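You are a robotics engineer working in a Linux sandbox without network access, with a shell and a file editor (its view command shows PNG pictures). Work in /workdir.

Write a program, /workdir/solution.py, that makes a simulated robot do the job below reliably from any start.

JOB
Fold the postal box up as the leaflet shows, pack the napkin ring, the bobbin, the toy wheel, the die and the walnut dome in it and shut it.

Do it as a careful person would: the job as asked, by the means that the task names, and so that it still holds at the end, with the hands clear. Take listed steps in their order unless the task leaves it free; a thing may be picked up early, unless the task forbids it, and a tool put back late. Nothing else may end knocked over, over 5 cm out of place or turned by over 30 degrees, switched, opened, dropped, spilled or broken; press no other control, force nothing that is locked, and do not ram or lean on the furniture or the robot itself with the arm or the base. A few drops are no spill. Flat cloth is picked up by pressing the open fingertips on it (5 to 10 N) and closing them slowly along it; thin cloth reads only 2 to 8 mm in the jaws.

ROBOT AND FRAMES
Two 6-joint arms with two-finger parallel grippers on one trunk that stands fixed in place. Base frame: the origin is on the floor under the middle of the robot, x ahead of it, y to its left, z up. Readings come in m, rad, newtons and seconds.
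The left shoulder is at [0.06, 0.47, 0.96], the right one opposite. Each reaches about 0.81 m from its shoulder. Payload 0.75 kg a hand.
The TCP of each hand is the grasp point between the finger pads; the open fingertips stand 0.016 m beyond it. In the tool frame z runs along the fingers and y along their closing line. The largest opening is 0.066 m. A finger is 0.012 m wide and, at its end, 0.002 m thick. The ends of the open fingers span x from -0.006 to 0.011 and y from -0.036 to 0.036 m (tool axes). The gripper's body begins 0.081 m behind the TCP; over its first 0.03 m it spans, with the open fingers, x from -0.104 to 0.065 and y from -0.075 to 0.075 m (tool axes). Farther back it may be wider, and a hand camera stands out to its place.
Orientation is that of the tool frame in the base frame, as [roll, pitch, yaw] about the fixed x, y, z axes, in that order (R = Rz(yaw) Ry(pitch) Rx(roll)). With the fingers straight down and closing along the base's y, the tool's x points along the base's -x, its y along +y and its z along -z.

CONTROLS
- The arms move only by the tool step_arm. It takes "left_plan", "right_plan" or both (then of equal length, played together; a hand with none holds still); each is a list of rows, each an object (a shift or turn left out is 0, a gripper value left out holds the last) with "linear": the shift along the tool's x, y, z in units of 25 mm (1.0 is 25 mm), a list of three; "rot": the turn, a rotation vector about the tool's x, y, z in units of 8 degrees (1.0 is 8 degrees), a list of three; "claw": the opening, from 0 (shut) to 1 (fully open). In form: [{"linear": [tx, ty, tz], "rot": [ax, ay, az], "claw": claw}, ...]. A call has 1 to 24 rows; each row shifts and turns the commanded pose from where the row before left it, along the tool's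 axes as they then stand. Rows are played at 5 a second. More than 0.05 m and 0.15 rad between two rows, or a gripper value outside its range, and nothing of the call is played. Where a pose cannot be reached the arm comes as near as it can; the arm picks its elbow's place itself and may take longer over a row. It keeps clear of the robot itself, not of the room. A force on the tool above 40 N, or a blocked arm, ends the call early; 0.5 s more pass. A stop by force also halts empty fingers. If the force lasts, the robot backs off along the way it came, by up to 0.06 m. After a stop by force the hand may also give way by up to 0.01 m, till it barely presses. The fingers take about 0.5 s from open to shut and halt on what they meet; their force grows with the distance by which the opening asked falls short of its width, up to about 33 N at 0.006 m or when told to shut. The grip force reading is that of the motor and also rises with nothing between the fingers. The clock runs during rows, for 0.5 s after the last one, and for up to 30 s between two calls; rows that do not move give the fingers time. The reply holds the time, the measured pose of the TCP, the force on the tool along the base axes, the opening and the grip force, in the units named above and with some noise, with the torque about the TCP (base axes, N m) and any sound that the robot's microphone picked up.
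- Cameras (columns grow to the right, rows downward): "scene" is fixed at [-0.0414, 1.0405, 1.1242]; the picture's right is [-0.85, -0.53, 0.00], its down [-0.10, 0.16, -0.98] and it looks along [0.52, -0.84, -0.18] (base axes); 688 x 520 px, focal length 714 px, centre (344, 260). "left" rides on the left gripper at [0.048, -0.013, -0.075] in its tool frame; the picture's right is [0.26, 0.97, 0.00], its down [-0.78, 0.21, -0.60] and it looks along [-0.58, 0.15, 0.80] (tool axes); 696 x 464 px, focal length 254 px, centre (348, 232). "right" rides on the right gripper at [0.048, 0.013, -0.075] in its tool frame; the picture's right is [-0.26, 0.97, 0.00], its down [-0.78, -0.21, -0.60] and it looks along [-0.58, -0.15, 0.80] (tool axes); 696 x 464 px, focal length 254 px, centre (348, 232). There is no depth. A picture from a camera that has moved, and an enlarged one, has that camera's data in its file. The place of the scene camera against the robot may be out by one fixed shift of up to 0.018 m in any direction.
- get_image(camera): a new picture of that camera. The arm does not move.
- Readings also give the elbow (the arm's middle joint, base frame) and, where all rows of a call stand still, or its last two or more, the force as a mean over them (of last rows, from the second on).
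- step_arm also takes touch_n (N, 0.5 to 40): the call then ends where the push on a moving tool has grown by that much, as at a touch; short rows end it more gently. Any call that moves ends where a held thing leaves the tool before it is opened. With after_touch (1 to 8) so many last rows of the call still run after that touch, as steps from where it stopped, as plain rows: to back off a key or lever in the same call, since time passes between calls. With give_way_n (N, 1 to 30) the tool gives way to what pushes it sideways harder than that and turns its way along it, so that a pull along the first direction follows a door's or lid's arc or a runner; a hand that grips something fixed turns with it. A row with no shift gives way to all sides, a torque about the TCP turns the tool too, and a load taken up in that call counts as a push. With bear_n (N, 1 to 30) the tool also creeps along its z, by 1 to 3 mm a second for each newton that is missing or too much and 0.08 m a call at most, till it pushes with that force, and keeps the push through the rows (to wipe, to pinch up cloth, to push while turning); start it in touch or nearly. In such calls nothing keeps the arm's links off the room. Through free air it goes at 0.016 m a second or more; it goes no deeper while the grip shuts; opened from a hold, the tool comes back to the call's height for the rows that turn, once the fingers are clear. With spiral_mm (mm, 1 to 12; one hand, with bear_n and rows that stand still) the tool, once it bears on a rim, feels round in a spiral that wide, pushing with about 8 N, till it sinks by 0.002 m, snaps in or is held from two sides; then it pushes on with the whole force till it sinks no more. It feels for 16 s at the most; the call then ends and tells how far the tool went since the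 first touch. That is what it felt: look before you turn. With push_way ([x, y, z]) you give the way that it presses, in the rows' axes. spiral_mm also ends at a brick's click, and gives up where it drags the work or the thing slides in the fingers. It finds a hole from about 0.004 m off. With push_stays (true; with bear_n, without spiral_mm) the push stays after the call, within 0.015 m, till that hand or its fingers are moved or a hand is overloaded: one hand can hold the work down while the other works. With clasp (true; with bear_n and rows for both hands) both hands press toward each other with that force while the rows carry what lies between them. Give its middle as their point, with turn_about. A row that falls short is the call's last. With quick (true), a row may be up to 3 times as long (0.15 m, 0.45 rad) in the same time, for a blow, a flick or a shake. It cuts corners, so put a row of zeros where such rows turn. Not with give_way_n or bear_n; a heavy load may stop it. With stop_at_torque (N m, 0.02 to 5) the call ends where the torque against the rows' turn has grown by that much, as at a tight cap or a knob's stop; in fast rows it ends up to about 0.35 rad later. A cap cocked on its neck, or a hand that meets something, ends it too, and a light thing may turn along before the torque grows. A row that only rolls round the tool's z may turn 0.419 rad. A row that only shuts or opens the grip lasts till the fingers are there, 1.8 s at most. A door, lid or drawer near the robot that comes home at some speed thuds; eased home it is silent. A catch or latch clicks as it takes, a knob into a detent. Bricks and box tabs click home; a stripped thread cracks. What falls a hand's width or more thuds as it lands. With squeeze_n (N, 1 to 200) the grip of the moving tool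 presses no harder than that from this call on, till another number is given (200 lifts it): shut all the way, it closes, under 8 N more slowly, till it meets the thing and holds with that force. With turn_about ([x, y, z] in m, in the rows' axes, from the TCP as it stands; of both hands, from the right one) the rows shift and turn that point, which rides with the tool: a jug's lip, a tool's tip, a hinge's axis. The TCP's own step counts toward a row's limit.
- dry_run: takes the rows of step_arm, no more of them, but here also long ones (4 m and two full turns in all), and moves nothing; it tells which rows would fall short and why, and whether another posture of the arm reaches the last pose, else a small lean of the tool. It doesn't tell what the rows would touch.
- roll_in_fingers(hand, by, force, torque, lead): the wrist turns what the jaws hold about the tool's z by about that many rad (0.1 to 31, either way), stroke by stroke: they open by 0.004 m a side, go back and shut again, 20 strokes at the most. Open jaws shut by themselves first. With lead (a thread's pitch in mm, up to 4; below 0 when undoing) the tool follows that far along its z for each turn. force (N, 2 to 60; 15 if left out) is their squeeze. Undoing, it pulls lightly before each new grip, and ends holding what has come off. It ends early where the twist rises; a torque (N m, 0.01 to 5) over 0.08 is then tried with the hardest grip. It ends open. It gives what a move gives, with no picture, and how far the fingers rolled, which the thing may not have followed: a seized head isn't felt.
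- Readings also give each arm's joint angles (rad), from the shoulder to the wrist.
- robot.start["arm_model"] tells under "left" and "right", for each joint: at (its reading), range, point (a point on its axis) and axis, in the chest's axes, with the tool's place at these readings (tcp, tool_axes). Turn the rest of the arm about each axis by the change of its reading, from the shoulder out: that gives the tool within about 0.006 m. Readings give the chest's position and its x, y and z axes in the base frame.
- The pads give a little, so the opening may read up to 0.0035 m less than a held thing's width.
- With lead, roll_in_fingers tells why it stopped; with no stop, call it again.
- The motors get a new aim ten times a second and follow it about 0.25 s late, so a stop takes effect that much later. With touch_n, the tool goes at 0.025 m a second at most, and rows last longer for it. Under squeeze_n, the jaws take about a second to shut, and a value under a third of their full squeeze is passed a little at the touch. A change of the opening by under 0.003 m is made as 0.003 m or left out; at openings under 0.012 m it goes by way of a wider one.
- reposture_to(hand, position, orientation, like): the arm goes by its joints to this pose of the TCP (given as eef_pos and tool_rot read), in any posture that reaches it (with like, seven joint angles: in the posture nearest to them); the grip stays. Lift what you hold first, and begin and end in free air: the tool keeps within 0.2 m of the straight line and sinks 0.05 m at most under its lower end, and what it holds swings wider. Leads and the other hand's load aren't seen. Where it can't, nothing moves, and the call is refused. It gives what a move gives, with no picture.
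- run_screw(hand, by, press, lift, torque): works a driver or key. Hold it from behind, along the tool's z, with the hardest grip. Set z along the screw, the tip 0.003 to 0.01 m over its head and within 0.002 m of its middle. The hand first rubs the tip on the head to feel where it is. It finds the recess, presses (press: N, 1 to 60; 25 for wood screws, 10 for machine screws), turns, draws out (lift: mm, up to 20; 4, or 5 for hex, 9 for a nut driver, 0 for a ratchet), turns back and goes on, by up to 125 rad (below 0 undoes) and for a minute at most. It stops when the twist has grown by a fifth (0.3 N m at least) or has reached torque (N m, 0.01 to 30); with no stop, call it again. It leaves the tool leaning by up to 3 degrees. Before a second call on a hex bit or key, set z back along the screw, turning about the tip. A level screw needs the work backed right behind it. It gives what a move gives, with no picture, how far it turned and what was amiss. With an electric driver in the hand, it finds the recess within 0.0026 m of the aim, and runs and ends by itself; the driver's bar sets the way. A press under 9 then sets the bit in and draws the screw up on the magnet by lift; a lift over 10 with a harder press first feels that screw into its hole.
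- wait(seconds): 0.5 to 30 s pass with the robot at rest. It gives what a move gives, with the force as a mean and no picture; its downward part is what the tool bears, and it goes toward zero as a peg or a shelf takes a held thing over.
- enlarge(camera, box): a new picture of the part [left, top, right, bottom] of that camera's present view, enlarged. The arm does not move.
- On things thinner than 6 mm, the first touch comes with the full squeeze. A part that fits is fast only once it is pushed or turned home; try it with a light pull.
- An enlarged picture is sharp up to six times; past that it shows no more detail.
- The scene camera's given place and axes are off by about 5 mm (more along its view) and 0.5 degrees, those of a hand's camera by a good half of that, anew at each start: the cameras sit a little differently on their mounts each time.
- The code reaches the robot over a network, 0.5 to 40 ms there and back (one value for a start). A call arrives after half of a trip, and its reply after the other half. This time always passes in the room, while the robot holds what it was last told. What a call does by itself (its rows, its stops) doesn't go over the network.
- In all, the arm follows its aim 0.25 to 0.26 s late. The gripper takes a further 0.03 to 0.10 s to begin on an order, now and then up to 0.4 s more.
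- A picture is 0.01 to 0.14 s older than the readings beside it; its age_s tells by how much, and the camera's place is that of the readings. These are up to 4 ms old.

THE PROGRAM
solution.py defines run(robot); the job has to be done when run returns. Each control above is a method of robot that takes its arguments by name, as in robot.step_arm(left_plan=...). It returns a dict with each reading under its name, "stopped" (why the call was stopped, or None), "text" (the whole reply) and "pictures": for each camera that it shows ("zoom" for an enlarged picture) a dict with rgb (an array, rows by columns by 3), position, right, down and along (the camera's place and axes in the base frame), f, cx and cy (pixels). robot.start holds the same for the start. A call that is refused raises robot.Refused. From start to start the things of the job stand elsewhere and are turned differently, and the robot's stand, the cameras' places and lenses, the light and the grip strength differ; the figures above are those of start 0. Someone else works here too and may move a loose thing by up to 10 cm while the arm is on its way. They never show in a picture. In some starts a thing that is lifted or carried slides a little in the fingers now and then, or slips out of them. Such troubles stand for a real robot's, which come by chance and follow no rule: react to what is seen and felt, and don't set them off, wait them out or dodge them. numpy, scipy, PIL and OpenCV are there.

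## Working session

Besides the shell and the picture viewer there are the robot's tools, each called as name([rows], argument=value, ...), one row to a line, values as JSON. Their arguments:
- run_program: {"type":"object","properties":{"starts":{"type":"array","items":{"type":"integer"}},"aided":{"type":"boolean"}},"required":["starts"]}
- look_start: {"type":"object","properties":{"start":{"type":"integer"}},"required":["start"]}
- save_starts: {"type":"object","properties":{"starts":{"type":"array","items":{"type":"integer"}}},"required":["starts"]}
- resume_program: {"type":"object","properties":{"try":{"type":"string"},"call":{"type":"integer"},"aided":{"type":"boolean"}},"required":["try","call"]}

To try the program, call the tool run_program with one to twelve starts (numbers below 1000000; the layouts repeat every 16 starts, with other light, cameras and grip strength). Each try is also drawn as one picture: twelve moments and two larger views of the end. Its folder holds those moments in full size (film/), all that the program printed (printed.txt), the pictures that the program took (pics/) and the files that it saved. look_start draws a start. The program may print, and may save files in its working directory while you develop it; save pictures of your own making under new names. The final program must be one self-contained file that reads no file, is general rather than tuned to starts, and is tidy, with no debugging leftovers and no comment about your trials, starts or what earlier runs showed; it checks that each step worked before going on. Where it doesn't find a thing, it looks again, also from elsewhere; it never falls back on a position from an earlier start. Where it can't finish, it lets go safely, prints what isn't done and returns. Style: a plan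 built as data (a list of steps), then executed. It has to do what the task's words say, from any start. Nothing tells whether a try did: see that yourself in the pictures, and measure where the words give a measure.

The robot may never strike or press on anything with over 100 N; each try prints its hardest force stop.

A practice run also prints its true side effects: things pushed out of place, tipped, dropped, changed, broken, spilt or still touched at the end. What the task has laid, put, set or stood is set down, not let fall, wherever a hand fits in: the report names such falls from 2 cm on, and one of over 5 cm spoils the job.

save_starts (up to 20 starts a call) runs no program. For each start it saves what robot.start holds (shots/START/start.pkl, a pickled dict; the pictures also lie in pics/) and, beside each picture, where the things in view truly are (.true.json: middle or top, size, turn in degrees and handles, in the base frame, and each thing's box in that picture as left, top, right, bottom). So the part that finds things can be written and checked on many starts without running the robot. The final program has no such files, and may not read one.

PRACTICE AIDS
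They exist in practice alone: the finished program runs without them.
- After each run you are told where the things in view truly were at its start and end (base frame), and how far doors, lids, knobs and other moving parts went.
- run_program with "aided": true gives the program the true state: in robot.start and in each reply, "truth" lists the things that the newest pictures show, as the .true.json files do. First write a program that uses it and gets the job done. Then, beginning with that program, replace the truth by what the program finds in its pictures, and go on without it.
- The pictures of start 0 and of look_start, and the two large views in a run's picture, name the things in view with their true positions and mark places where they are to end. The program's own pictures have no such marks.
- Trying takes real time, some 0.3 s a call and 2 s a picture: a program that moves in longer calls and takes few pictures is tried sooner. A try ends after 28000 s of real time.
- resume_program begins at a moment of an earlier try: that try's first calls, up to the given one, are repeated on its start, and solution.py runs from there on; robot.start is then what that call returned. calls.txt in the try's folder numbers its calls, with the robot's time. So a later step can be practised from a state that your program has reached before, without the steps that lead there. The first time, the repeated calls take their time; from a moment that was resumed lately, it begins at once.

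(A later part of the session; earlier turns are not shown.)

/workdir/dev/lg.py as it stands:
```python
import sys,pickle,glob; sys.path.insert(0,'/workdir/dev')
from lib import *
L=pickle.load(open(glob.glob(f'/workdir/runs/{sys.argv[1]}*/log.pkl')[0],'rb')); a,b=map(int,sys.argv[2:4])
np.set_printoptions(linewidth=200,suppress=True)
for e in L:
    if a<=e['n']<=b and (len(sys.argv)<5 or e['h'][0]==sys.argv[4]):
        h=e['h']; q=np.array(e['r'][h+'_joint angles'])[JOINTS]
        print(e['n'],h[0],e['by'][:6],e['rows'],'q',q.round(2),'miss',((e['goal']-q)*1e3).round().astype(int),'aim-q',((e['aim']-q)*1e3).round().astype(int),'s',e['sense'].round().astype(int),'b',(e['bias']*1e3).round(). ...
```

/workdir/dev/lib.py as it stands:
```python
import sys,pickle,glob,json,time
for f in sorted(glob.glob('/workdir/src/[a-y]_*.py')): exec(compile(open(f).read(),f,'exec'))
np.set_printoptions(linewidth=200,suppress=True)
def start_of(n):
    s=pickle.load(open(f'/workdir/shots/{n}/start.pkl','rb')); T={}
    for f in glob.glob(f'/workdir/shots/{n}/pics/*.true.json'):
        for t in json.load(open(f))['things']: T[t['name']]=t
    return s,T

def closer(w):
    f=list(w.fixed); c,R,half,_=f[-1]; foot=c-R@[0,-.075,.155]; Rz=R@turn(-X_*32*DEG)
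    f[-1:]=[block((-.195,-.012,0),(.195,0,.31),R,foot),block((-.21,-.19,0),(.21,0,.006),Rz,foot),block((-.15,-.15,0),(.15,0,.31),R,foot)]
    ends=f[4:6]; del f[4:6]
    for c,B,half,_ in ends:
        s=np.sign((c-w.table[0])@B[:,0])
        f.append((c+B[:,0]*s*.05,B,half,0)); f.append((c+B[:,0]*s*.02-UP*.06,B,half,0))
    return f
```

View /tmp/a.png

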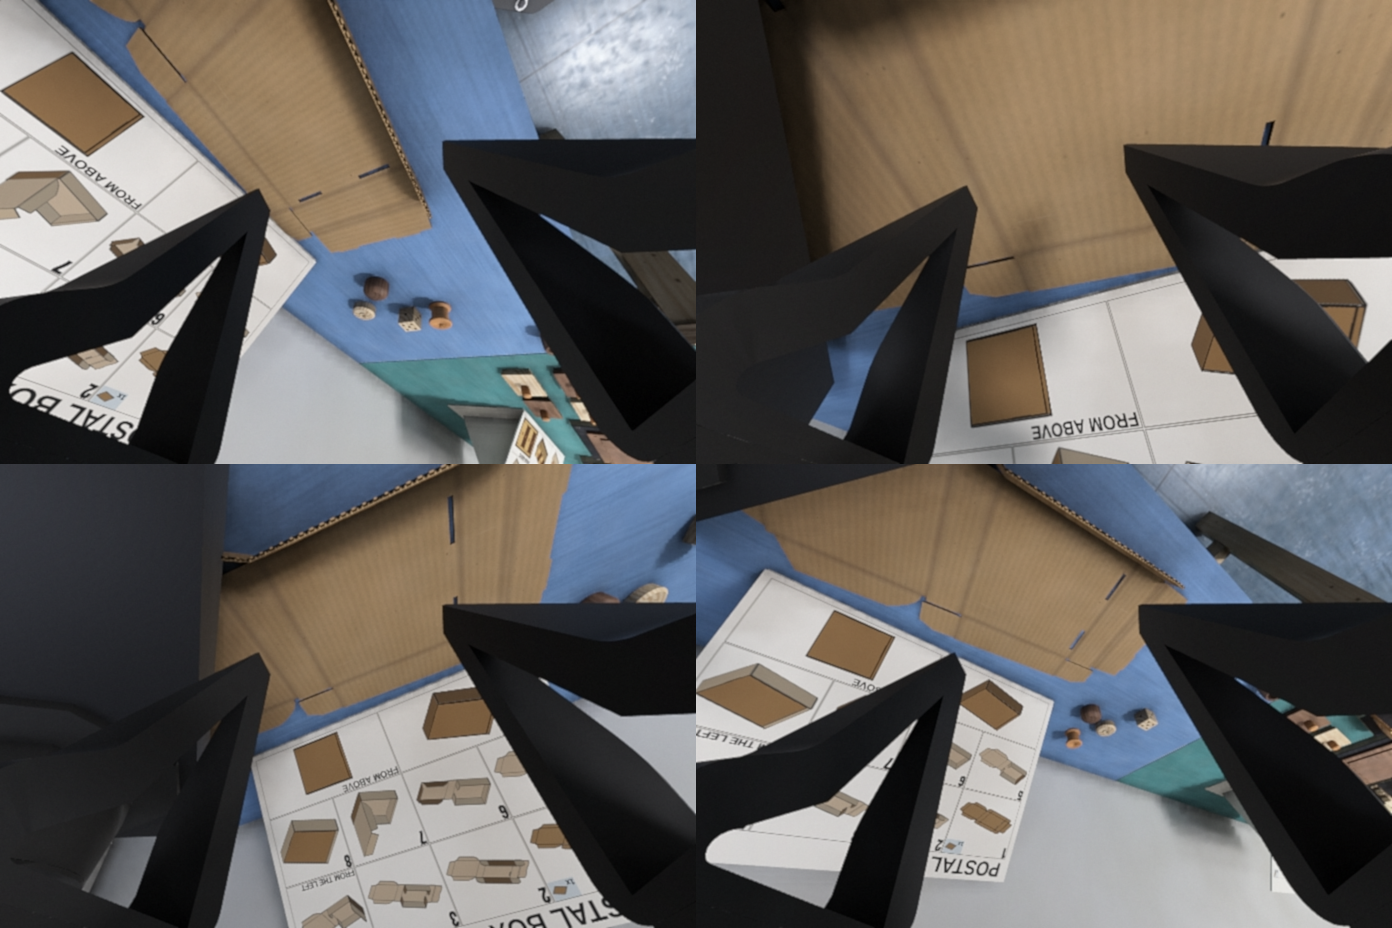

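```bash
cd /workdir; cat src/l_plan.py
```

```text
# ---------------------------------------------------------------- where the box has to lie for each step

ENOUGH = 0.15                                                   # the least score at which a way is taken


def fitness(way, hand, places, world, solids):
    """How well a hand can go a way with the box at each place; 1 is ample room in the joints and all round."""
    t, B = box_frame(places)
    fit = np.full(len(places), -1.0)
    wrists = placed(way.p - 0.2 * way.R[..., 2], t, B) - shoulder(hand)
    i = np.flatnonzero((wrists ** 2).sum(2).max(1) < 0.602 ** 2)
    if len(i):
        p, R = placed(way.p, t[i], B[i]), B[i, None] @ way.R
        q = inverse(hand, p, R)
        fit[i] = np.minimum(joint_margin(q) / 0.12, -distance(placed(way.support, t[i], B[i]), [world.table]).max(1) / 0.012)
        p, R, q, i = (part[fit[i] > 0] for part in (p, R, q, i))
    if len(i):
        gaps = np.minimum(distance(placed(way.outline, t[i], B[i]), solids).min(1),
                          distance(link_points(hand, q, p, R), solids).min((1, 2)) - 0.035)
        fit[i] = np.minimum(fit[i], gaps / 0.015)
    return np.minimum(fit, 1.3) - way.cost


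def best_ways(ways, places, world, solids):
    """For each place the best score, and the numbers of that way and of its hand."""
    front = int(level(world.place[2]) @ (shoulder("right") - shoulder("left")) > 0)
    best, choice, known = np.full(len(places), -1.0), np.zeros((len(places), 2), int), {}
    for k in np.argsort([way.cost for way in ways]):
        way = ways[k]
        if not all(len(suit) for _, suit, _ in way.helpers):
            continue
        for h in {None: (0, 1), "left": (0,), "right": (1,), "front": (front,), "back": (1 - front,)}[way.role]:
            i = np.flatnonzero(best < 1.3 - way.cost)
            score = fitness(way, HANDS[h], places[i], world, solids)
            for n, (holders, suit, _) in enumerate(way.helpers):
                if (h, n) not in known:
                    known[h, n] = np.array([fitness(other, HANDS[1 - h], places, world, solids) for other in holders])
                score = np.minimum(score, known[h, n][suit][:, i].max(0)) + 0.01 * score
            better = score > best[i]
            best[i[better]], choice[i[better]] = score[better], (k, h)
    return best, choice


def chosen(world, ways, choice):
    """The way with these numbers, and for each task of the other hand the best way that keeps clear of this arm."""
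    def score(holder, links):
        fit = fitness(holder, other, world.place[None], world, world.fixed)[0]
        gap = cdist(placed(BODY, holder.p, holder.R).reshape(-1, 3), links.reshape(-1, 3)).min()
        return fit > 0, min(fit, (gap - 0.045) / 0.02 - holder.cost)

    way, other, (t, B) = ways[choice[0]], HANDS[1 - choice[1]], box_frame(world.place)
    way.hand, p, R = HANDS[choice[1]], placed(way.p, t, B), B @ way.R
    links = world.point_in_box(link_points(way.hand, inverse(way.hand, p, R), p, R))
    way.holders = [max((holders[k] for k in suit), key=lambda holder: score(holder, links[during]))
                   for holders, suit, during in way.helpers]
    for holder in way.holders:
        holder.hand = other
    return way


def card_points(angles):
    """Points along the card's cut edges and over its panels, box frame."""
    frames = panel_frames(angles)
    grid = np.array(list(product(np.arange(-320, 180, 30), np.arange(-120, 121, 30)))) * MM
    return np.vstack([edge_points(angles, slice(None, None, 6))[0]] + [
        grid[inside(PANELS[name]["poly"], grid)] @ R[:, :2].T + t for name, (R, t) in frames.items()])


def lying(stages, places, world):
    """How well the card lies at each place, at all these angles: clear of what stands round it, its base on the table."""
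    t, B = box_frame(places)
    over = distance(placed(np.c_[PANELS["base"]["poly"], np.zeros(4)], t, B), [world.table]).max(1)
    pts = np.unique(np.vstack([card_points(angles) for angles in stages]).round(4), axis=0)
    return np.minimum(distance(placed(pts, t, B), world.fixed).min(1) / 0.012, 0.95 - over / 0.07)


def stages_of(step, angles):
    """The card's angles before a step, half way and after it."""
    after = step.result(angles)
    return [angles, {name: (angles[name] + after[name]) / 2 for name in angles}, after]


def low_points(angles, ways=()):
    """Where the card and the hands come as low as the things stand, box frame."""
    pts = np.vstack([card_points(angles), *(way.outline for way in ways)])
    return pts[pts[:, 2] < 0.042]


class Planner:
    """Chooses a place of the box for each step, gets it there, and clears the things out of its way."""

    def __init__(self, world):
        self.world, self.known, self.tables, self.reaches = world, {}, {}, {}
        self.passed_on, self.failed = set(), []
        centre, axes_of, half, _ = world.table

        def grid(margin, *steps):
            spans = (np.arange(margin - size, size - margin, step) for size, step in zip(half, steps))
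            return centre[:2] + np.array(list(product(*spans))) @ axes_of[:2, :2].T

        square = np.arctan2(*axes_of[1::-1, 0])
        square += np.pi * (abs(wrap(square - world.place[2])) > np.pi / 2)
        headings = {round(wrap(square + a * DEG - world.place[2]) / (4 * DEG)) for a in (-20, -10, 0, 10, 20)}
        places = np.array([(*spot, world.place[2] + k * 4 * DEG) for spot in grid(0.05, 0.02, 0.012) for k in headings])
        far = np.array([np.linalg.norm(places[:, :2] - shoulder(hand)[:2], axis=1) for hand in HANDS])
        near = (far.min(0) < 0.7) & (far.max(0) < 0.9)
        self.places = places[near & (lying([dict.fromkeys(NAMES[1:], 90 * DEG)], places, world) > 0.45)]
        spots = grid(0.04, 0.02, 0.02)
        room = distance(np.c_[spots, np.full(len(spots), TABLE + 0.045)], world.fixed)
        self.nooks = spots[(room > 0) & (room <= 0.045)]
        self.spots = spots[(room > 0.045) & (np.linalg.norm(spots - world.place[:2] - 0.25 * level(square)[:2], axis=1) < 0.45)]

    def ways(self, step, angles):
        key = step, *(round(a / (6 * DEG)) for a in angles.values())
            self.known[key] = step.ways(angles)
            for way in self.known[key]:
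                way.cost += sum(0.15 for failed, R in self.failed if failed is step and np.abs(way.R[1] - R).max() < 0.08)

    def distrust(self, step, way):
        """Prefer other ways to one that has failed."""
        self.failed.append((step, way.R[1]))
        self.known, self.tables = ({key: value for key, value in kept.items() if key[0] is not step}
                                   for kept in (self.known, self.tables))

    def scores(self, step, angles, places, slack=0.0):
        """The step's ways, with the best score and the choice among them at each place."""
        ways, lies = self.ways(step, angles), lying(stages_of(step, angles), places, self.world) + slack
        score, choice = np.full(len(lies), -1.0), np.zeros((len(lies), 2), int)
        if isinstance(step, Pack):
            score = step.scores(self.world, ways, angles, places) if step.name in self.world.items else lies
        else:
            score[lies > 0], choice[lies > 0] = best_ways(ways, places[lies > 0], self.world, self.world.fixed)
        return ways, np.minimum(score, lies), choice

    def room_left(self, ways, choice, angles, places, names):
        """How far the card and the hand stay from each of these things, at each place."""
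        t, B = box_frame(places)
        at = np.einsum("kni,nij->nkj", np.array([self.world.items[name] for name in names]).reshape(-1, 1, 3) - t, B)
        gaps = cKDTree(low_points(angles)[:, :2]).query(at[..., :2])[0]
        for k in np.unique(choice[:, 0]):
            pts, i = ways[k].outline[ways[k].outline[:, 2] < 0.042, :2], choice[:, 0] == k
            gaps[i] = np.minimum(gaps[i], cKDTree(pts).query(at[i, :, :2])[0])
        return gaps

    def route(self, steps, stuck=(), drags=0):
        """For each step a place of the box, the way that suits there, the card's angles and the cost."""
        world, places, names = self.world, np.vstack([self.world.place, self.places]), list(self.world.items)
        moved = np.array(list(product((0, 1), repeat=len(names))), bool).reshape(2 ** len(names), -1)
        value = (0.4 * moved.sum(1) ** 2 + moved @ [50 * (name in stuck) for name in names])[:, None]
        apart, spin = cdist(places[:, :2], places[:, :2]), cdist(places[:, 2:], places[:, 2:])
        efforts = np.where(spin <= 1.8 * apart, 0.8 + 2 * apart + spin, 30).astype("f4") * ~np.eye(len(places), dtype=bool)
        last = np.zeros(1, int)
        angles, stages, stay, loaded = world.angles, [], True, bool(world.packed)
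        for step in steps:
            key = step, *(at.tobytes() for at in world.items.values() if isinstance(step, Pack))
            if key not in self.tables:
                self.tables[key] = angles, *self.scores(step, angles, self.places)
            planned, ways, score, choice = self.tables[key]
            here = self.scores(step, planned if stages else angles, places[:1], 0.5) if stay else (ways, [-1], choice[:1])
            score, choice, stay = np.r_[here[1], score], np.vstack([here[2], choice]), here[1][0] > ENOUGH
            i = np.flatnonzero(score >= min(ENOUGH, score.max()))
            cost = np.where(score[i] > ENOUGH, (1.3 - np.minimum(score[i], 1.3)) ** 3, 8 + 12 * (score[i] <= 0))
            gaps = np.vstack([self.room_left(w, choice[k], angles, places[k], names) + slack
                              for w, k, slack in ((here[0], i[i == 0], 0.008), (ways, i[i > 0], 0))])
            moving = efforts[i][:, last] * np.float32(1 + loaded + max(drags - 1, 0) * (not stages))
            before = np.array([(moving + row).argmin(1) for row in value.astype("f4")])
            value = np.take_along_axis(value, before, 1) + moving[np.arange(len(i)), before]
            value += cost + 40 * (~moved @ (gaps < 0.04).T)
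            stages.append((i, before, cost, (here[0], ways), choice, angles))
            angles, last = step.result(angles), i
            if isinstance(step, Pack):
                moved, loaded = moved | (np.array(names) == step.name), True
        (subset, k), route = np.unravel_index(value.argmin(), value.shape), []
        for i, before, cost, ways, choice, angles in stages[::-1]:
            route.insert(0, (places[i[k]], ways[int(i[k] > 0)], choice[i[k]], angles, cost[k]))
            k = before[subset, k]
        return route

    def taken(self, route):
        """The table's ground that the card and the low parts of the hands need along a route."""
        last = self.world.place
        pts = [placed(low_points(self.world.angles), *box_frame(last))]
        for place, ways, choice, angles, _ in route:
            pts.append(placed(low_points(angles, [ways[choice[0]]]), *box_frame(place)))
            between = np.linspace(last, place, int(np.linalg.norm((place - last)[:2]) / 0.03) + 2)[1:-1]
            pts += list(placed(low_points(angles), *box_frame(between)))
            last = place
        return cKDTree(np.vstack(pts)[:, :2])

    def reach(self, hand, lean):
        """How well a hand, at a lean, can hold a thing on each spot of the bare table."""
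        if (hand, lean) not in self.reaches:
            p, R = holding("walnut dome", self.spots, lean, YAWS)
            score = np.minimum(joint_margin(inverse(hand, p, R)[..., None, :]) / 0.12, 1.3)
            i, j = np.nonzero(score > 0)
            score[i, j] = np.minimum(score[i, j], distance(placed(CORNERS, p[i, j], R[j]), self.world.fixed).min(1) / 0.02)
            self.reaches[hand, lean] = score.max(1) * (1 - (lean / 72) ** 2)
        return self.reaches[hand, lean]

    def free_spots(self, name, route=(), apart=0.068):
        others = np.array([at[:2] for other, at in self.world.items.items() if other != name] + [(9, 9)])
        return (cdist(self.spots, others).min(1) > apart) & (self.taken(route).query(self.spots)[0] > 0.048)

    def stand(self, name, merit, onward):
        """Stand a thing on the spot of the highest merit that it can be brought to and taken on from."""
        world, best = self.world, (0, None)
        options, was = picks(world, name), world.items[name]
        can = np.max([np.minimum(score.max(), self.reach(*key)) for key, (score, _) in options.items()] + [0 * merit], 0)
        merit = np.where((can > 0) & (merit > 0), merit + np.minimum(can, 0.6), 0) - np.linalg.norm(self.spots - was[:2], axis=1)
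        for k in np.argsort(-merit)[:40]:
            choice = merit[k] > 0 and best[0] < 0.5 and transport(world, name, options, self.spots[k])
            if choice:
                world.items[name] = np.r_[self.spots[k], choice[4]]
                best = max(best, (min(choice[0], onward()), k), key=lambda option: option[0])
                world.items[name] = was
        return best[1] is not None and carry(world, name, self.spots[best[1]])

    def park(self, name, route, packing):
        """Stand a thing off a route's ground, best where it is handy for packing, or else where the other hand can take it."""
        def easily():
            now = max((score.max() - abs(lean) / 150 for (_, lean), (score, _) in picks(self.world, name).items()), default=0)
            return max(now / 5, min(now, self.scores(packing[0], packing[1][3], packing[1][0][None])[1][0]))

        keys = list(product(HANDS, LEANS))
        reach = np.max([self.reach(*key) for key in keys], 0)
        handy = np.maximum(np.max([self.reach(*key) - abs(key[1]) / 100 for key in keys], 0), 0.25 * reach)
        handy /= 1 + (cdist(self.spots, np.vstack([self.nooks, self.spots[reach < 0.2]])) < 0.09).sum(1) / 15   # open ground is better
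        turns = [k for k in range(len(route) - 1, 0, -1) if (route[k][0] != route[k - 1][0]).any()]
        for stages, apart in [(len(route), 0.068), *((k, 0.057) for k in [len(route), *turns, 1])]:
            if self.stand(name, handy * self.free_spots(name, route[:stages], apart), easily):
                return True
        if name in self.passed_on:
            return False
        self.passed_on.add(name)
        tried, handy = picks(self.world, name), handy * self.free_spots(name, route[:1], 0.057)
        onward = np.max([np.minimum(self.reach(*key), np.minimum(self.reach(*key), handy).max())
                         for key in keys if key not in tried] + [0 * handy], 0)
        return self.stand(name, onward * self.free_spots(name), easily)

    def free(self, name, route, packing):
        """Get a thing out of a nook, or else take away one of the things that hem it in."""
        items = self.world.items
        near = sorted((np.linalg.norm((at - items[name])[:2]), other) for other, at in items.items() if other != name)
        return self.world.closely(self.park, name, route, packing[name]) or any(
            self.park(other, route, packing[other]) for apart, other in near if apart < 0.11)

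    def bring_nearer(self, name, to):
        """Stand a thing where a hand can take it on to a place in the box."""
        def onward():
            return (transport(world, name, picks(world, name), to, floor) or [0])[0]

        world, floor = self.world, TABLE + 2 * HALF
        merit = np.max([np.minimum(self.reach(hand, lean), hold_scores(
            world, hand, name, to, lean, YAWS, ITEMS[name][0] * MM + 0.008, floor).max()) for hand, lean in product(HANDS, LEANS)], 0)
        return self.stand(name, merit * self.free_spots(name), onward)

    def drag(self, to):
        """Press both fingertips on the card and slide it to a place, or as far that way as a hand can, if any can."""
        world, ways = self.world, []
        start, walls = world.place.copy(), panel_solids(world.angles, 5 * MM)
        held = [item_solid(name, at, HALF) for name, at in world.packed.items()]
        spots = list(product((0, 35), (0, 35, -35)))
        if bend(world.angles, "back wall") < 6:                 # fingertips that slip would push a raised one down
            spots += [(-35, 0), (-35, 35), (-35, -35), (-180, 0), (-240, 0)]
        for (u, v), yaw, lean, opening in product(spots, range(0, 360, 45), (0, 15, -15, 30, -30, 42, -42), (56, 8)):
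            if opening > 8 or held:
                R = axes(-UP, level(yaw * DEG)) @ turn(Y_ * lean * DEG)
                at = np.array([u, v, 1.5 + 4.8 * abs(sin(lean))]) * MM
                pose = at - R @ TIP, R, opening * MM
                tips = [at * [1, 1, 0] + s * R[:, 1] * opening * MM / 2 for s in (1, -1)]
                way = Way([raised(pose, 0.06), pose], (lean / 60) ** 2 + np.hypot(u + 40, v) / 900 + (opening < 56) / 4, tips)
                if way.room(walls, walls + held) > 0:
                    ways.append(way)
        across = world.table[1][:2, 1]
        sideways = np.r_[across * ((to - start)[:2] @ across), 0]
        for corner in (to, start + sideways, to - sideways):
            path = np.linspace(start, corner, 7)
            lies = lying([world.angles], path, world)
            if lies.min() > min(lies[0], lies[-1], 0.6) - 0.2 and np.linalg.norm((corner - start)[:2]) > 0.01:
                break
        else:
            path = np.linspace(start, to, 7)
        solids = world.fixed + [item_solid(*item) for item in world.items.items()]
        scores = np.array([[np.minimum.accumulate(fitness(way, hand, path, world, solids)) for hand in HANDS] for way in ways])
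        if not ways or scores[..., 1].max() <= ENOUGH:
            return False
        merit = np.where(scores > ENOUGH, scores + np.arange(7), -1)[..., 1:]
        k, h, far = np.unravel_index(merit.argmax(), merit.shape)
        self.slide(ways[k], world.arms[HANDS[h]], path[far + 1])
        return True

    def slide(self, way, arm, end):
        world, start = self.world, self.world.place.copy()
        world.rest(HANDS[arm.hand == "left"])
        world.travel(arm.hand, world.to_base(way.pose(0)))
        world.look(arm.hand)
        if np.linalg.norm((world.place - start)[:2]) > 0.025:
            return
        start = world.place.copy()
        pose = world.to_base(way.pose(1))
        arm.move([raised(pose, 10 * MM)], step=12 * MM, free=True)
        arm.move([pose], step=4 * MM, rest=0)
        arm.bear(pose, 12)
        first, length = arm.tip(), np.linalg.norm((end - start)[:2])
        pull = np.r_[unit((end - start)[:2]), 0] * 4
        for part in np.array_split(np.linspace(start, end, int(length / 0.01) + 5)[1:], int(length / 0.06) + 1):
            arm.press([(t + B @ way.p[1], B @ way.R[1]) for t, B in zip(*box_frame(part))], 12, step=14 * MM, shove=pull)
            note(world, arm, "drag")
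        share = (arm.tip() - first)[:2] @ (end - start)[:2] / length ** 2
        p, R = arm.pose()
        arm.move([(p + UP * 0.015, R), (p + UP * 0.08, R, OPEN)], step=15 * MM)
        world.place[:] = start + (end - start) * np.clip(share, 0, 1.1)
        world.disturbed(4 * MM + 0.05 * length, 3 * DEG)
        world.inspect(arm.hand, Raise.panels * int(bend(world.angles, "back wall") > 6))

    def prepare(self, steps):
        """Make the first of these steps possible, and give the way to do it."""
        world, stuck, drags, freed = self.world, set(), 0, False
        for _ in range(16):
            route = self.route(steps, stuck, drags)
            if not drags and (route[0][0] != world.place).any():            # go by the card's angles as they have turned out
                self.tables = {key: table for key, table in self.tables.items()
                               if key[0] is not steps[0] or table[1] is self.ways(steps[0], world.angles)}
                route = self.route(steps, stuck)
            place, ways, choice, _, cost = route[0]
            report(world, route)
            packing = {step.name: (step, stage) for step, stage in zip(steps, route) if isinstance(step, Pack)}
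            if cost > 10 and isinstance(steps[0], Pack) and not freed and self.free(steps[0].name, route, packing):
                freed, steps[0].relays = True, list(product(HANDS, HANDS))
                continue
            if cost > 10:
                raise Failed("there is no place for the box where the hands can do this")
            now, moving = self.taken(route[:1]), (place != world.place).any()
            in_way = [name for name, at in world.items.items() if now.query(at[:2])[0] < 0.03 + 0.008 * moving
                      and name not in stuck and (moving or not isinstance(steps[0], Pack))]
            if in_way:
                in_way.sort(key=lambda name: -max((score.max() for score, _ in picks(world, name).values()), default=0))
                stuck = set() if any(self.park(name, route, packing[name]) for name in in_way) else stuck | set(in_way)
            elif not moving:
                return chosen(world, ways, choice)
            elif self.drag(place):
                drags += 1
                if stuck:                                       # the card may have pushed these along
                    find_items(world, list(world.items))
            else:
                ways, score, choice = self.scores(steps[0], world.angles, world.place[None], 0.5)
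                if score[0] <= 0:
                    raise Failed("no hand can slide the box")
                return chosen(world, ways, choice[0])
        raise Failed("the box could not be brought into place")
```

```bash
cd /workdir; cat src/e_space.py; grep -n "fixed" src/f_world.py src/g_survey.py | head -20
```

```text
# ---------------------------------------------------------------- room for the arms
# A solid is (centre, axes, half sizes, radius of its upright corners).

HAND_BLOCKS = [((-20, 20), (-75, 75), (88, 125)),               # x, y and distance from the fingertips, mm: rail,
               ((20, 65), (-25, 25), (88, 125)),                # hand camera,
               ((-75, -20), (-35, 35), (100, 130)),             # bracket,
               ((-120, -75), (-30, 30), (110, 155)),            # its end
               ((-35, 35), (-35, 35), (125, 216))]              # and wrist


def block(low, high, R=np.eye(3), origin=np.zeros(3), corner=0.0):
    low, high = np.array(low, float), np.array(high, float)
    return origin + R @ (low + high) / 2, R, np.abs(high - low) / 2, corner


def hand_points(step):
    grids = [np.meshgrid(*[np.linspace(a, b, int(np.ceil((b - a) / step)) + 1) for a, b in spans])
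             for spans in HAND_BLOCKS]
    return (np.vstack([np.stack(g, -1).reshape(-1, 3) for g in grids]) * [1, 1, -1] + [0, 0, 16]) * MM


def finger_points(finger, heights):
    """Points round a shut finger (1 or -1 along the tool's y) at so many mm from its tip."""
    return np.array([(x, finger * y, 16 - h) for h in heights
                     for x in (max(-21, -2 - 0.36 * h), 2.7, min(18, 7.6 + 0.2 * h))
                     for y in (0.1 * h + 0.01, min(25, 2.7 + 0.43 * h))]) * MM


BODY, CORNERS = hand_points(22), hand_points(76)
FINGERS = np.vstack([finger_points(finger, range(0, 89, 8)) for finger in (1, -1)])
FINGER_CORNERS = [72 * s + 6 * h + k for s in (0, 1) for h in (0, 2, 4, 6, 8, 11) for k in (1, 5)]
ROBOT = [block((-0.3, -0.61, 0.78), (0.183, 0.61, 0.846))]
ROBOT += [block((-0.03, y - 0.09, 0.84), (0.15, y + 0.09, 0.93), corner=0.09) for y in (0.47, -0.47)]


def placed(pts, p, R):
    """Points of the tool frame at each of many tool poses."""
    return p[..., None, :] + pts @ np.swapaxes(R, -1, -2)


def fingers_at(p, R, opening):
    return placed(FINGERS + np.sign(FINGERS) * Y_ * np.asarray(opening)[..., None, None] / 2, p, R)


def distance(pts, solids):
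    """How far each point is from the nearest solid; below 0 inside one."""
    if pts.size > 60000:                                        # small batches stay in the processor's cache
        batches = np.array_split(pts.reshape(-1, 3), pts.size // 48000 + 1)
        return np.concatenate([distance(batch, solids) for batch in batches]).reshape(pts.shape[:-1])
    flat = np.ascontiguousarray(pts.reshape(-1, 3).T, "f4")
    least = np.ones(flat.shape[1], "f4")
    for centre, R, half, corner in solids:
        edge = np.float32(half - [corner, corner, 0])[:, None]
        x, y, z = np.abs(np.float32(R.T) @ flat - np.float32(centre @ R)[:, None]) - edge
        across = np.maximum(x, y)
        if corner:
            across = np.hypot(np.maximum(x, 0), np.maximum(y, 0)) + np.minimum(across, 0) - corner
        least = np.minimum(least, np.maximum(across, z))
    return least.reshape(pts.shape[:-1])


def hand_solids(p, R, opening):
    fingers = ((-21, 18), (-opening / MM / 2 - 22, opening / MM / 2 + 22), (30, 88))
    tips = ((-12, 13), (-opening / MM / 2 - 12, opening / MM / 2 + 12), (0, 30))
    return [block(*((np.array(spans).T * [1, 1, -1] + [0, 0, 16]) * MM), R, p)
            for spans in [*HAND_BLOCKS, fingers, tips]]


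def panel_solids(angles, thick, skip=()):
    """The panels that stand off the table, in the box frame."""
    solids = []
    for name, (R, t) in panel_frames(angles).items():
        poly = PANELS[name]["poly"]
        if name not in skip and (poly @ R[2, :2] + t[2]).max() > 6 * MM:
            solids.append(block((*poly.min(0), -thick), (*poly.max(0), thick), R, t))
    return solids


def link_points(hand, q, p, R):
    """Points along the middle of the forearm and the upper arm."""
    waist, lift = q[..., 0] * (-1 if hand == "left" else 1), q[..., 1]
    out = 0.06 * np.cos(lift) + 0.3 * np.sin(lift)
    elbow = np.stack([out * np.cos(waist), out * np.sin(waist), 0.3 * np.cos(lift) - 0.06 * np.sin(lift)], -1)
    wrist = p - 0.2 * R[..., 2] - shoulder(hand)
    pts = [elbow + (wrist - elbow) * t for t in np.linspace(0, 1, 7)] + [elbow * 0.8, elbow * 0.6]
    return shoulder(hand) + np.stack(pts, -2)


def lifted(q, lift):
    """A posture changed by as much of a lift as keeps the wrist clear of the waist's axis."""
    for share in (1, 0.75, 0.5, 0.25, 0):
        _, upper, elbow, *_ = higher = q + share * lift
        if 0.06 * np.cos(upper) + 0.3 * (np.sin(upper) + np.sin(upper + elbow)) > 0.15:
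            break
    return higher


def joint_margin(q):
    """How far a run of postures stays from the joints' ends and from where the arm is straight, rad."""
    low, high = np.array([-2.9, -1.6, 0.42, -2.9, 0.22, -2.95]), np.array([2.9, 1.15, 2.9, 2.9, 2.1, 2.95])
    margin = (np.minimum(q - low, high - q) * [1, 2, 1, 1, 1, 1]).min((-1, -2))
    leap = np.abs(np.diff(q, axis=-2)).max((-1, -2), initial=0)
    return np.where(leap < 2.2, np.nan_to_num(margin, nan=-1), -1)


def tool_at(at, along, closing, finger=0, opening=0.0):
    """The pose (p, R, opening) that puts a fingertip, or the point between the tips, at a place."""
    R = axes(np.array(along, float), np.array(closing, float))
    return np.array(at, float) - R @ (TIP + Y_ * finger * opening / 2), R, opening


def level(angle):
    return np.array([np.cos(angle), np.sin(angle), 0.0])


def leaning(angle, towards):
    """The direction of the fingers when the hand leans by an angle towards a level direction."""
    return -UP * np.cos(angle) - towards * np.sin(angle)


def raised(pose, by):
    return (pose[0] + UP * by, *pose[1:])


class Way:
    """One way to do a step: the poses that the hand passes (box frame), its cost and its own figures."""

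    def __init__(self, poses, cost, support=(), **figures):
        self.cost = cost
        self.support = np.array(support, float).reshape(-1, 3)  # points that need the table under them
        self.p, self.R, self.opening = (np.array(part) for part in zip(*poses))
        self.role = None                                        # which hand it is for: "left", "front" and so on
        self.helpers = []                                       # the other hand's tasks: its ways, which suit, and when
        fingers = fingers_at(self.p, self.R, self.opening)[:, FINGER_CORNERS]
        self.outline = np.vstack([*placed(CORNERS, self.p, self.R), *fingers]).astype("f4")
        self.last = np.vstack([placed(BODY[::3], self.p[-1], self.R[-1]), fingers[-1]]).astype("f4")
        self.__dict__.update(figures)

    def pose(self, k):
        return self.p[k], self.R[k], self.opening[k]

    def room(self, solids, for_fingers=()):
        """The least gap of the hand's body to the table and to solids, and of its fingers to others."""
        body, fingers = placed(BODY, self.p, self.R), fingers_at(self.p, self.R, self.opening)
        return min(body[..., 2].min() - 8 * MM, distance(body, solids).min(), distance(fingers, for_fingers).min())

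    def held_by(self, role, holders, during=slice(None), allowed=True):
        """Give the other hand a task, to be done in one of those ways that these poses keep clear of."""
        mine = [solid for k in np.arange(len(self.p))[during] for solid in hand_solids(*self.pose(k))]
        theirs = np.reshape([holder.last for holder in holders], (-1, *self.last.shape))
        near = cKDTree(self.p[during] - 0.1 * self.R[during, :, 2]).query(theirs[:, ::4])[0].min(1) < 0.19
        near[near] = distance(theirs[near], mine).min(1, initial=1) < 12 * MM
        self.role, self.helpers = role, [*self.helpers, (holders, np.flatnonzero(~near & allowed), during)]
        return self
src/f_world.py:57:        self.fixed = list(ROBOT)                                # solids to keep clear of
src/f_world.py:141:        solids = self.fixed + (solids + [item_solid(*item) for item in self.contents().items()]) * (thick > 0)
src/f_world.py:147:        wide, self.fixed = self.fixed, self.close
src/f_world.py:151:            self.fixed = wide
src/f_world.py:289:        screens = [((c - t) @ B, B.T @ R, *size) for c, R, *size in self.fixed + self.other_arm(hand)]
src/g_survey.py:65:    screens = ROBOT + world.obstacles(hand)[len(world.fixed):]
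src/g_survey.py:92:    world.fixed = ROBOT + [block((-1, away * 0.2, 0), (1, away, 1), B, t), block((-1, -1, 0), (1, 1, 0.01), B, t)]
src/g_survey.py:150:    world.fixed = ROBOT + [block((-2, high, -0.3), (2, high + away, 2), B, t)]
src/g_survey.py:151:    world.close = world.fixed + [block((end + sign * off, low, -1), (end + sign, high, top), B, t)
src/g_survey.py:153:    world.fixed += [block((end + sign * 0.01, low, -1), (end + sign, high, 0.11), B, t) for end, sign in zip(ends, (-1, 1))]
src/g_survey.py:162:    world.fixed.append(whole)
```

View /workdir/runs/117_start53/film/04_*.png

```text
The path /workdir/runs/117_start53/film/04_*.png does not exist. Please provide a valid path.
```

```bash
cd /workdir; ls runs/117_start53/film; sed -n '134,141p;237,244p' runs/117_start53/calls.txt; python dev/lg.py 117_start53 135 141; python dev/lg.py 117_start53 154 160;  python dev/lg.py 117_start53 238 244
```

```text
00_0s.png
01_47s.png
02_121s.png
03_198s.png
04_305s.png
05_478s.png
06_660s.png
07_912s.png
08_1123s.png
09_1385s.png
10_1617s.png
11_1933s.png
134 322.0 s get_image
135 323.8 s step_arm
136 324.9 s step_arm
137 325.6 s step_arm
138 326.4 s step_arm
139 327.1 s step_arm
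140 328.5 s step_arm
141 329.4 s step_arm
237 535.9 s get_image
238 537.7 s step_arm
239 538.8 s step_arm
240 539.5 s step_arm
241 540.2 s step_arm
242 541.9 s step_arm
243 543.5 s step_arm
244 545.0 s step_arm
135 r move 6 q [0.61 0.28 2.35 0.   0.55 1.53] miss [ 0 -3  7  1 -4 -2] aim-q [ 1 -3  7  5 -5 -4] s [ 1  1  1  1 -1  1] b [ 0 -2 -1] F [1 0 2]
136 r move 3 q [0.61 0.32 2.35 0.   0.51 1.53] miss [ 0 -5  6  1 -2 -2] aim-q [ 1 -6  8  5 -5 -4] s [ 1  1  1  1 -1  1] b [ 0 -2  2] F [2 1 1]
137 r press 1 q [0.61 0.32 2.35 0.01 0.5  1.53] miss [ 0 -5  6 -3  5  0] aim-q [  1 -13   3   1   0  -1] s [ 1  0  0  1 -1  1] b [ 0 -2  2] F [1 1 1]
138 r press 1 q [0.61 0.32 2.35 0.01 0.5  1.52] miss [ 0 -5  4 -4  5 10] aim-q [ 2  0  6 -1  2  8] s [ 1  0  0  1 -1  1] b [ 0 -2  2] F [ 1 -1  9]
139 r press 1 q [0.61 0.32 2.35 0.01 0.5  1.52] miss [ 0 -5  4 -6  5 10] aim-q [ 1  5  8 -4  4 11] s [ 1  0  0  1 -1  1] b [ 0 -2  2] F [ 3  0 10]
140 r press 6 q [ 0.64  0.35  2.28 -0.    0.57  1.57] miss [ 44  43 -93   8  23   4] aim-q [ 51  63 -96  10  29  12] s [ 1  1 -1  1  1  1] b [ 0 -2  1] F [-3  3  8]
141 r move 2 q [0.64 0.32 2.29 0.   0.58 1.57] miss [ 6 14  0 -3  2  5] aim-q [  8 -27  -9   0   5   4] s [ 1 -1 -1  1  1  1] b [ 0 -2  1] F [ 1  1 -4]
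154 r move 6 q [0.63 0.3  2.31 0.01 0.56 1.47] miss [ 1 -3  3 -6 -1  4] aim-q [-1 -1  8 -3 -7  4] s [-1  1  1  1 -1  1] b [-1  1  4] F [1 1 2]
155 r move 3 q [0.63 0.33 2.32 0.01 0.53 1.47] miss [ 1 -3  2 -7 -3  4] aim-q [-1 -1  6 -5 -9  4] s [-1  1  1  1 -1  1] b [0 1 3] F [0 0 2]
156 r press 1 q [0.63 0.33 2.32 0.01 0.52 1.48] miss [ 1 -3  2 -6  4  2] aim-q [-1 -8  1 -4 -4  3] s [-1  0  0  1 -1  1] b [0 1 3] F [0 0 1]
157 r press 1 q [0.63 0.34 2.32 0.01 0.52 1.48] miss [ 1 -5  2 -4  5  2] aim-q [ 0  3  3 -5 -2  3] s [-1  0  0  1 -1  1] b [0 1 3] F [1 0 4]
158 r press 1 q [0.63 0.34 2.32 0.   0.52 1.48] miss [-1 -5  2  1  5 -5] aim-q [-2  6  2  0  0 -6] s [-1  0  0  1 -1  1] b [0 1 3] F [-2  0  9]
159 r press 7 q [0.7  0.4  2.18 0.   0.64 1.46] miss [ 21  26 -59  -2  -4   4] aim-q [ 28  45 -70   2  -1  -5] s [ 1  1 -1  1  1 -1] b [0 0 3] F [-2  0  9]
160 r move 2 q [0.69 0.38 2.18 0.   0.64 1.46] miss [ 4 10 -2 -2  8  3] aim-q [  6 -29 -11   0   9  -2] s [ 1 -1 -1  1  1 -1] b [0 0 3] F [ 2  1 -3]
238 r move 6 q [0.7  0.35 2.21 0.01 0.62 1.33] miss [ 0 -5  6 -7 -7  2] aim-q [ -2  -1   7  -5 -10   0] s [-1  1  1  1 -1  0] b [0 4 0] F [0 1 3]
239 r move 3 q [0.7  0.38 2.21 0.01 0.59 1.33] miss [ 2 -5  6 -7 -8  6] aim-q [  0  -3   8  -7 -13   4] s [-1  1  1  1 -1  0] b [0 3 1] F [0 1 2]
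240 r press 1 q [0.7  0.38 2.21 0.01 0.58 1.33] miss [ 2 -5  6 -5  1  2] aim-q [ 0 -9  3 -4 -6  0] s [-1  0  0  1 -1  0] b [0 3 1] F [0 1 0]
241 r press 1 q [0.7  0.38 2.21 0.01 0.58 1.33] miss [ 2 -5  4 -5  4  4] aim-q [ 1  6  6 -8 -4  2] s [-1  0  0  1 -1  0] b [0 3 1] F [ 1  1 14]
242 r press 6 q [0.75 0.46 2.05 0.   0.66 1.38] miss [ -1  -1  -5   3   5 -10] aim-q [  8  19 -13   2   4  -7] s [ 1  1 -1  1  1  1] b [0 2 1] F [ -4 -10  17]
243 r press 5 q [0.79 0.55 1.88 0.   0.75 1.39] miss [-1 -6  7  3 -2 -2] aim-q [ 6  8 -8  5 -3 -6] s [ 1  1 -1  1  1  1] b [0 2 1] F [-5 -7  9]
244 r press 5 q [0.81 0.63 1.72 0.   0.84 1.4 ] miss [ 2 -5  2  0 -4  4] aim-q [ 8 14 -6  4 -8 -2] s [ 1  1 -1  1  1  1] b [0 2 1] F [-6 -9 15]
```

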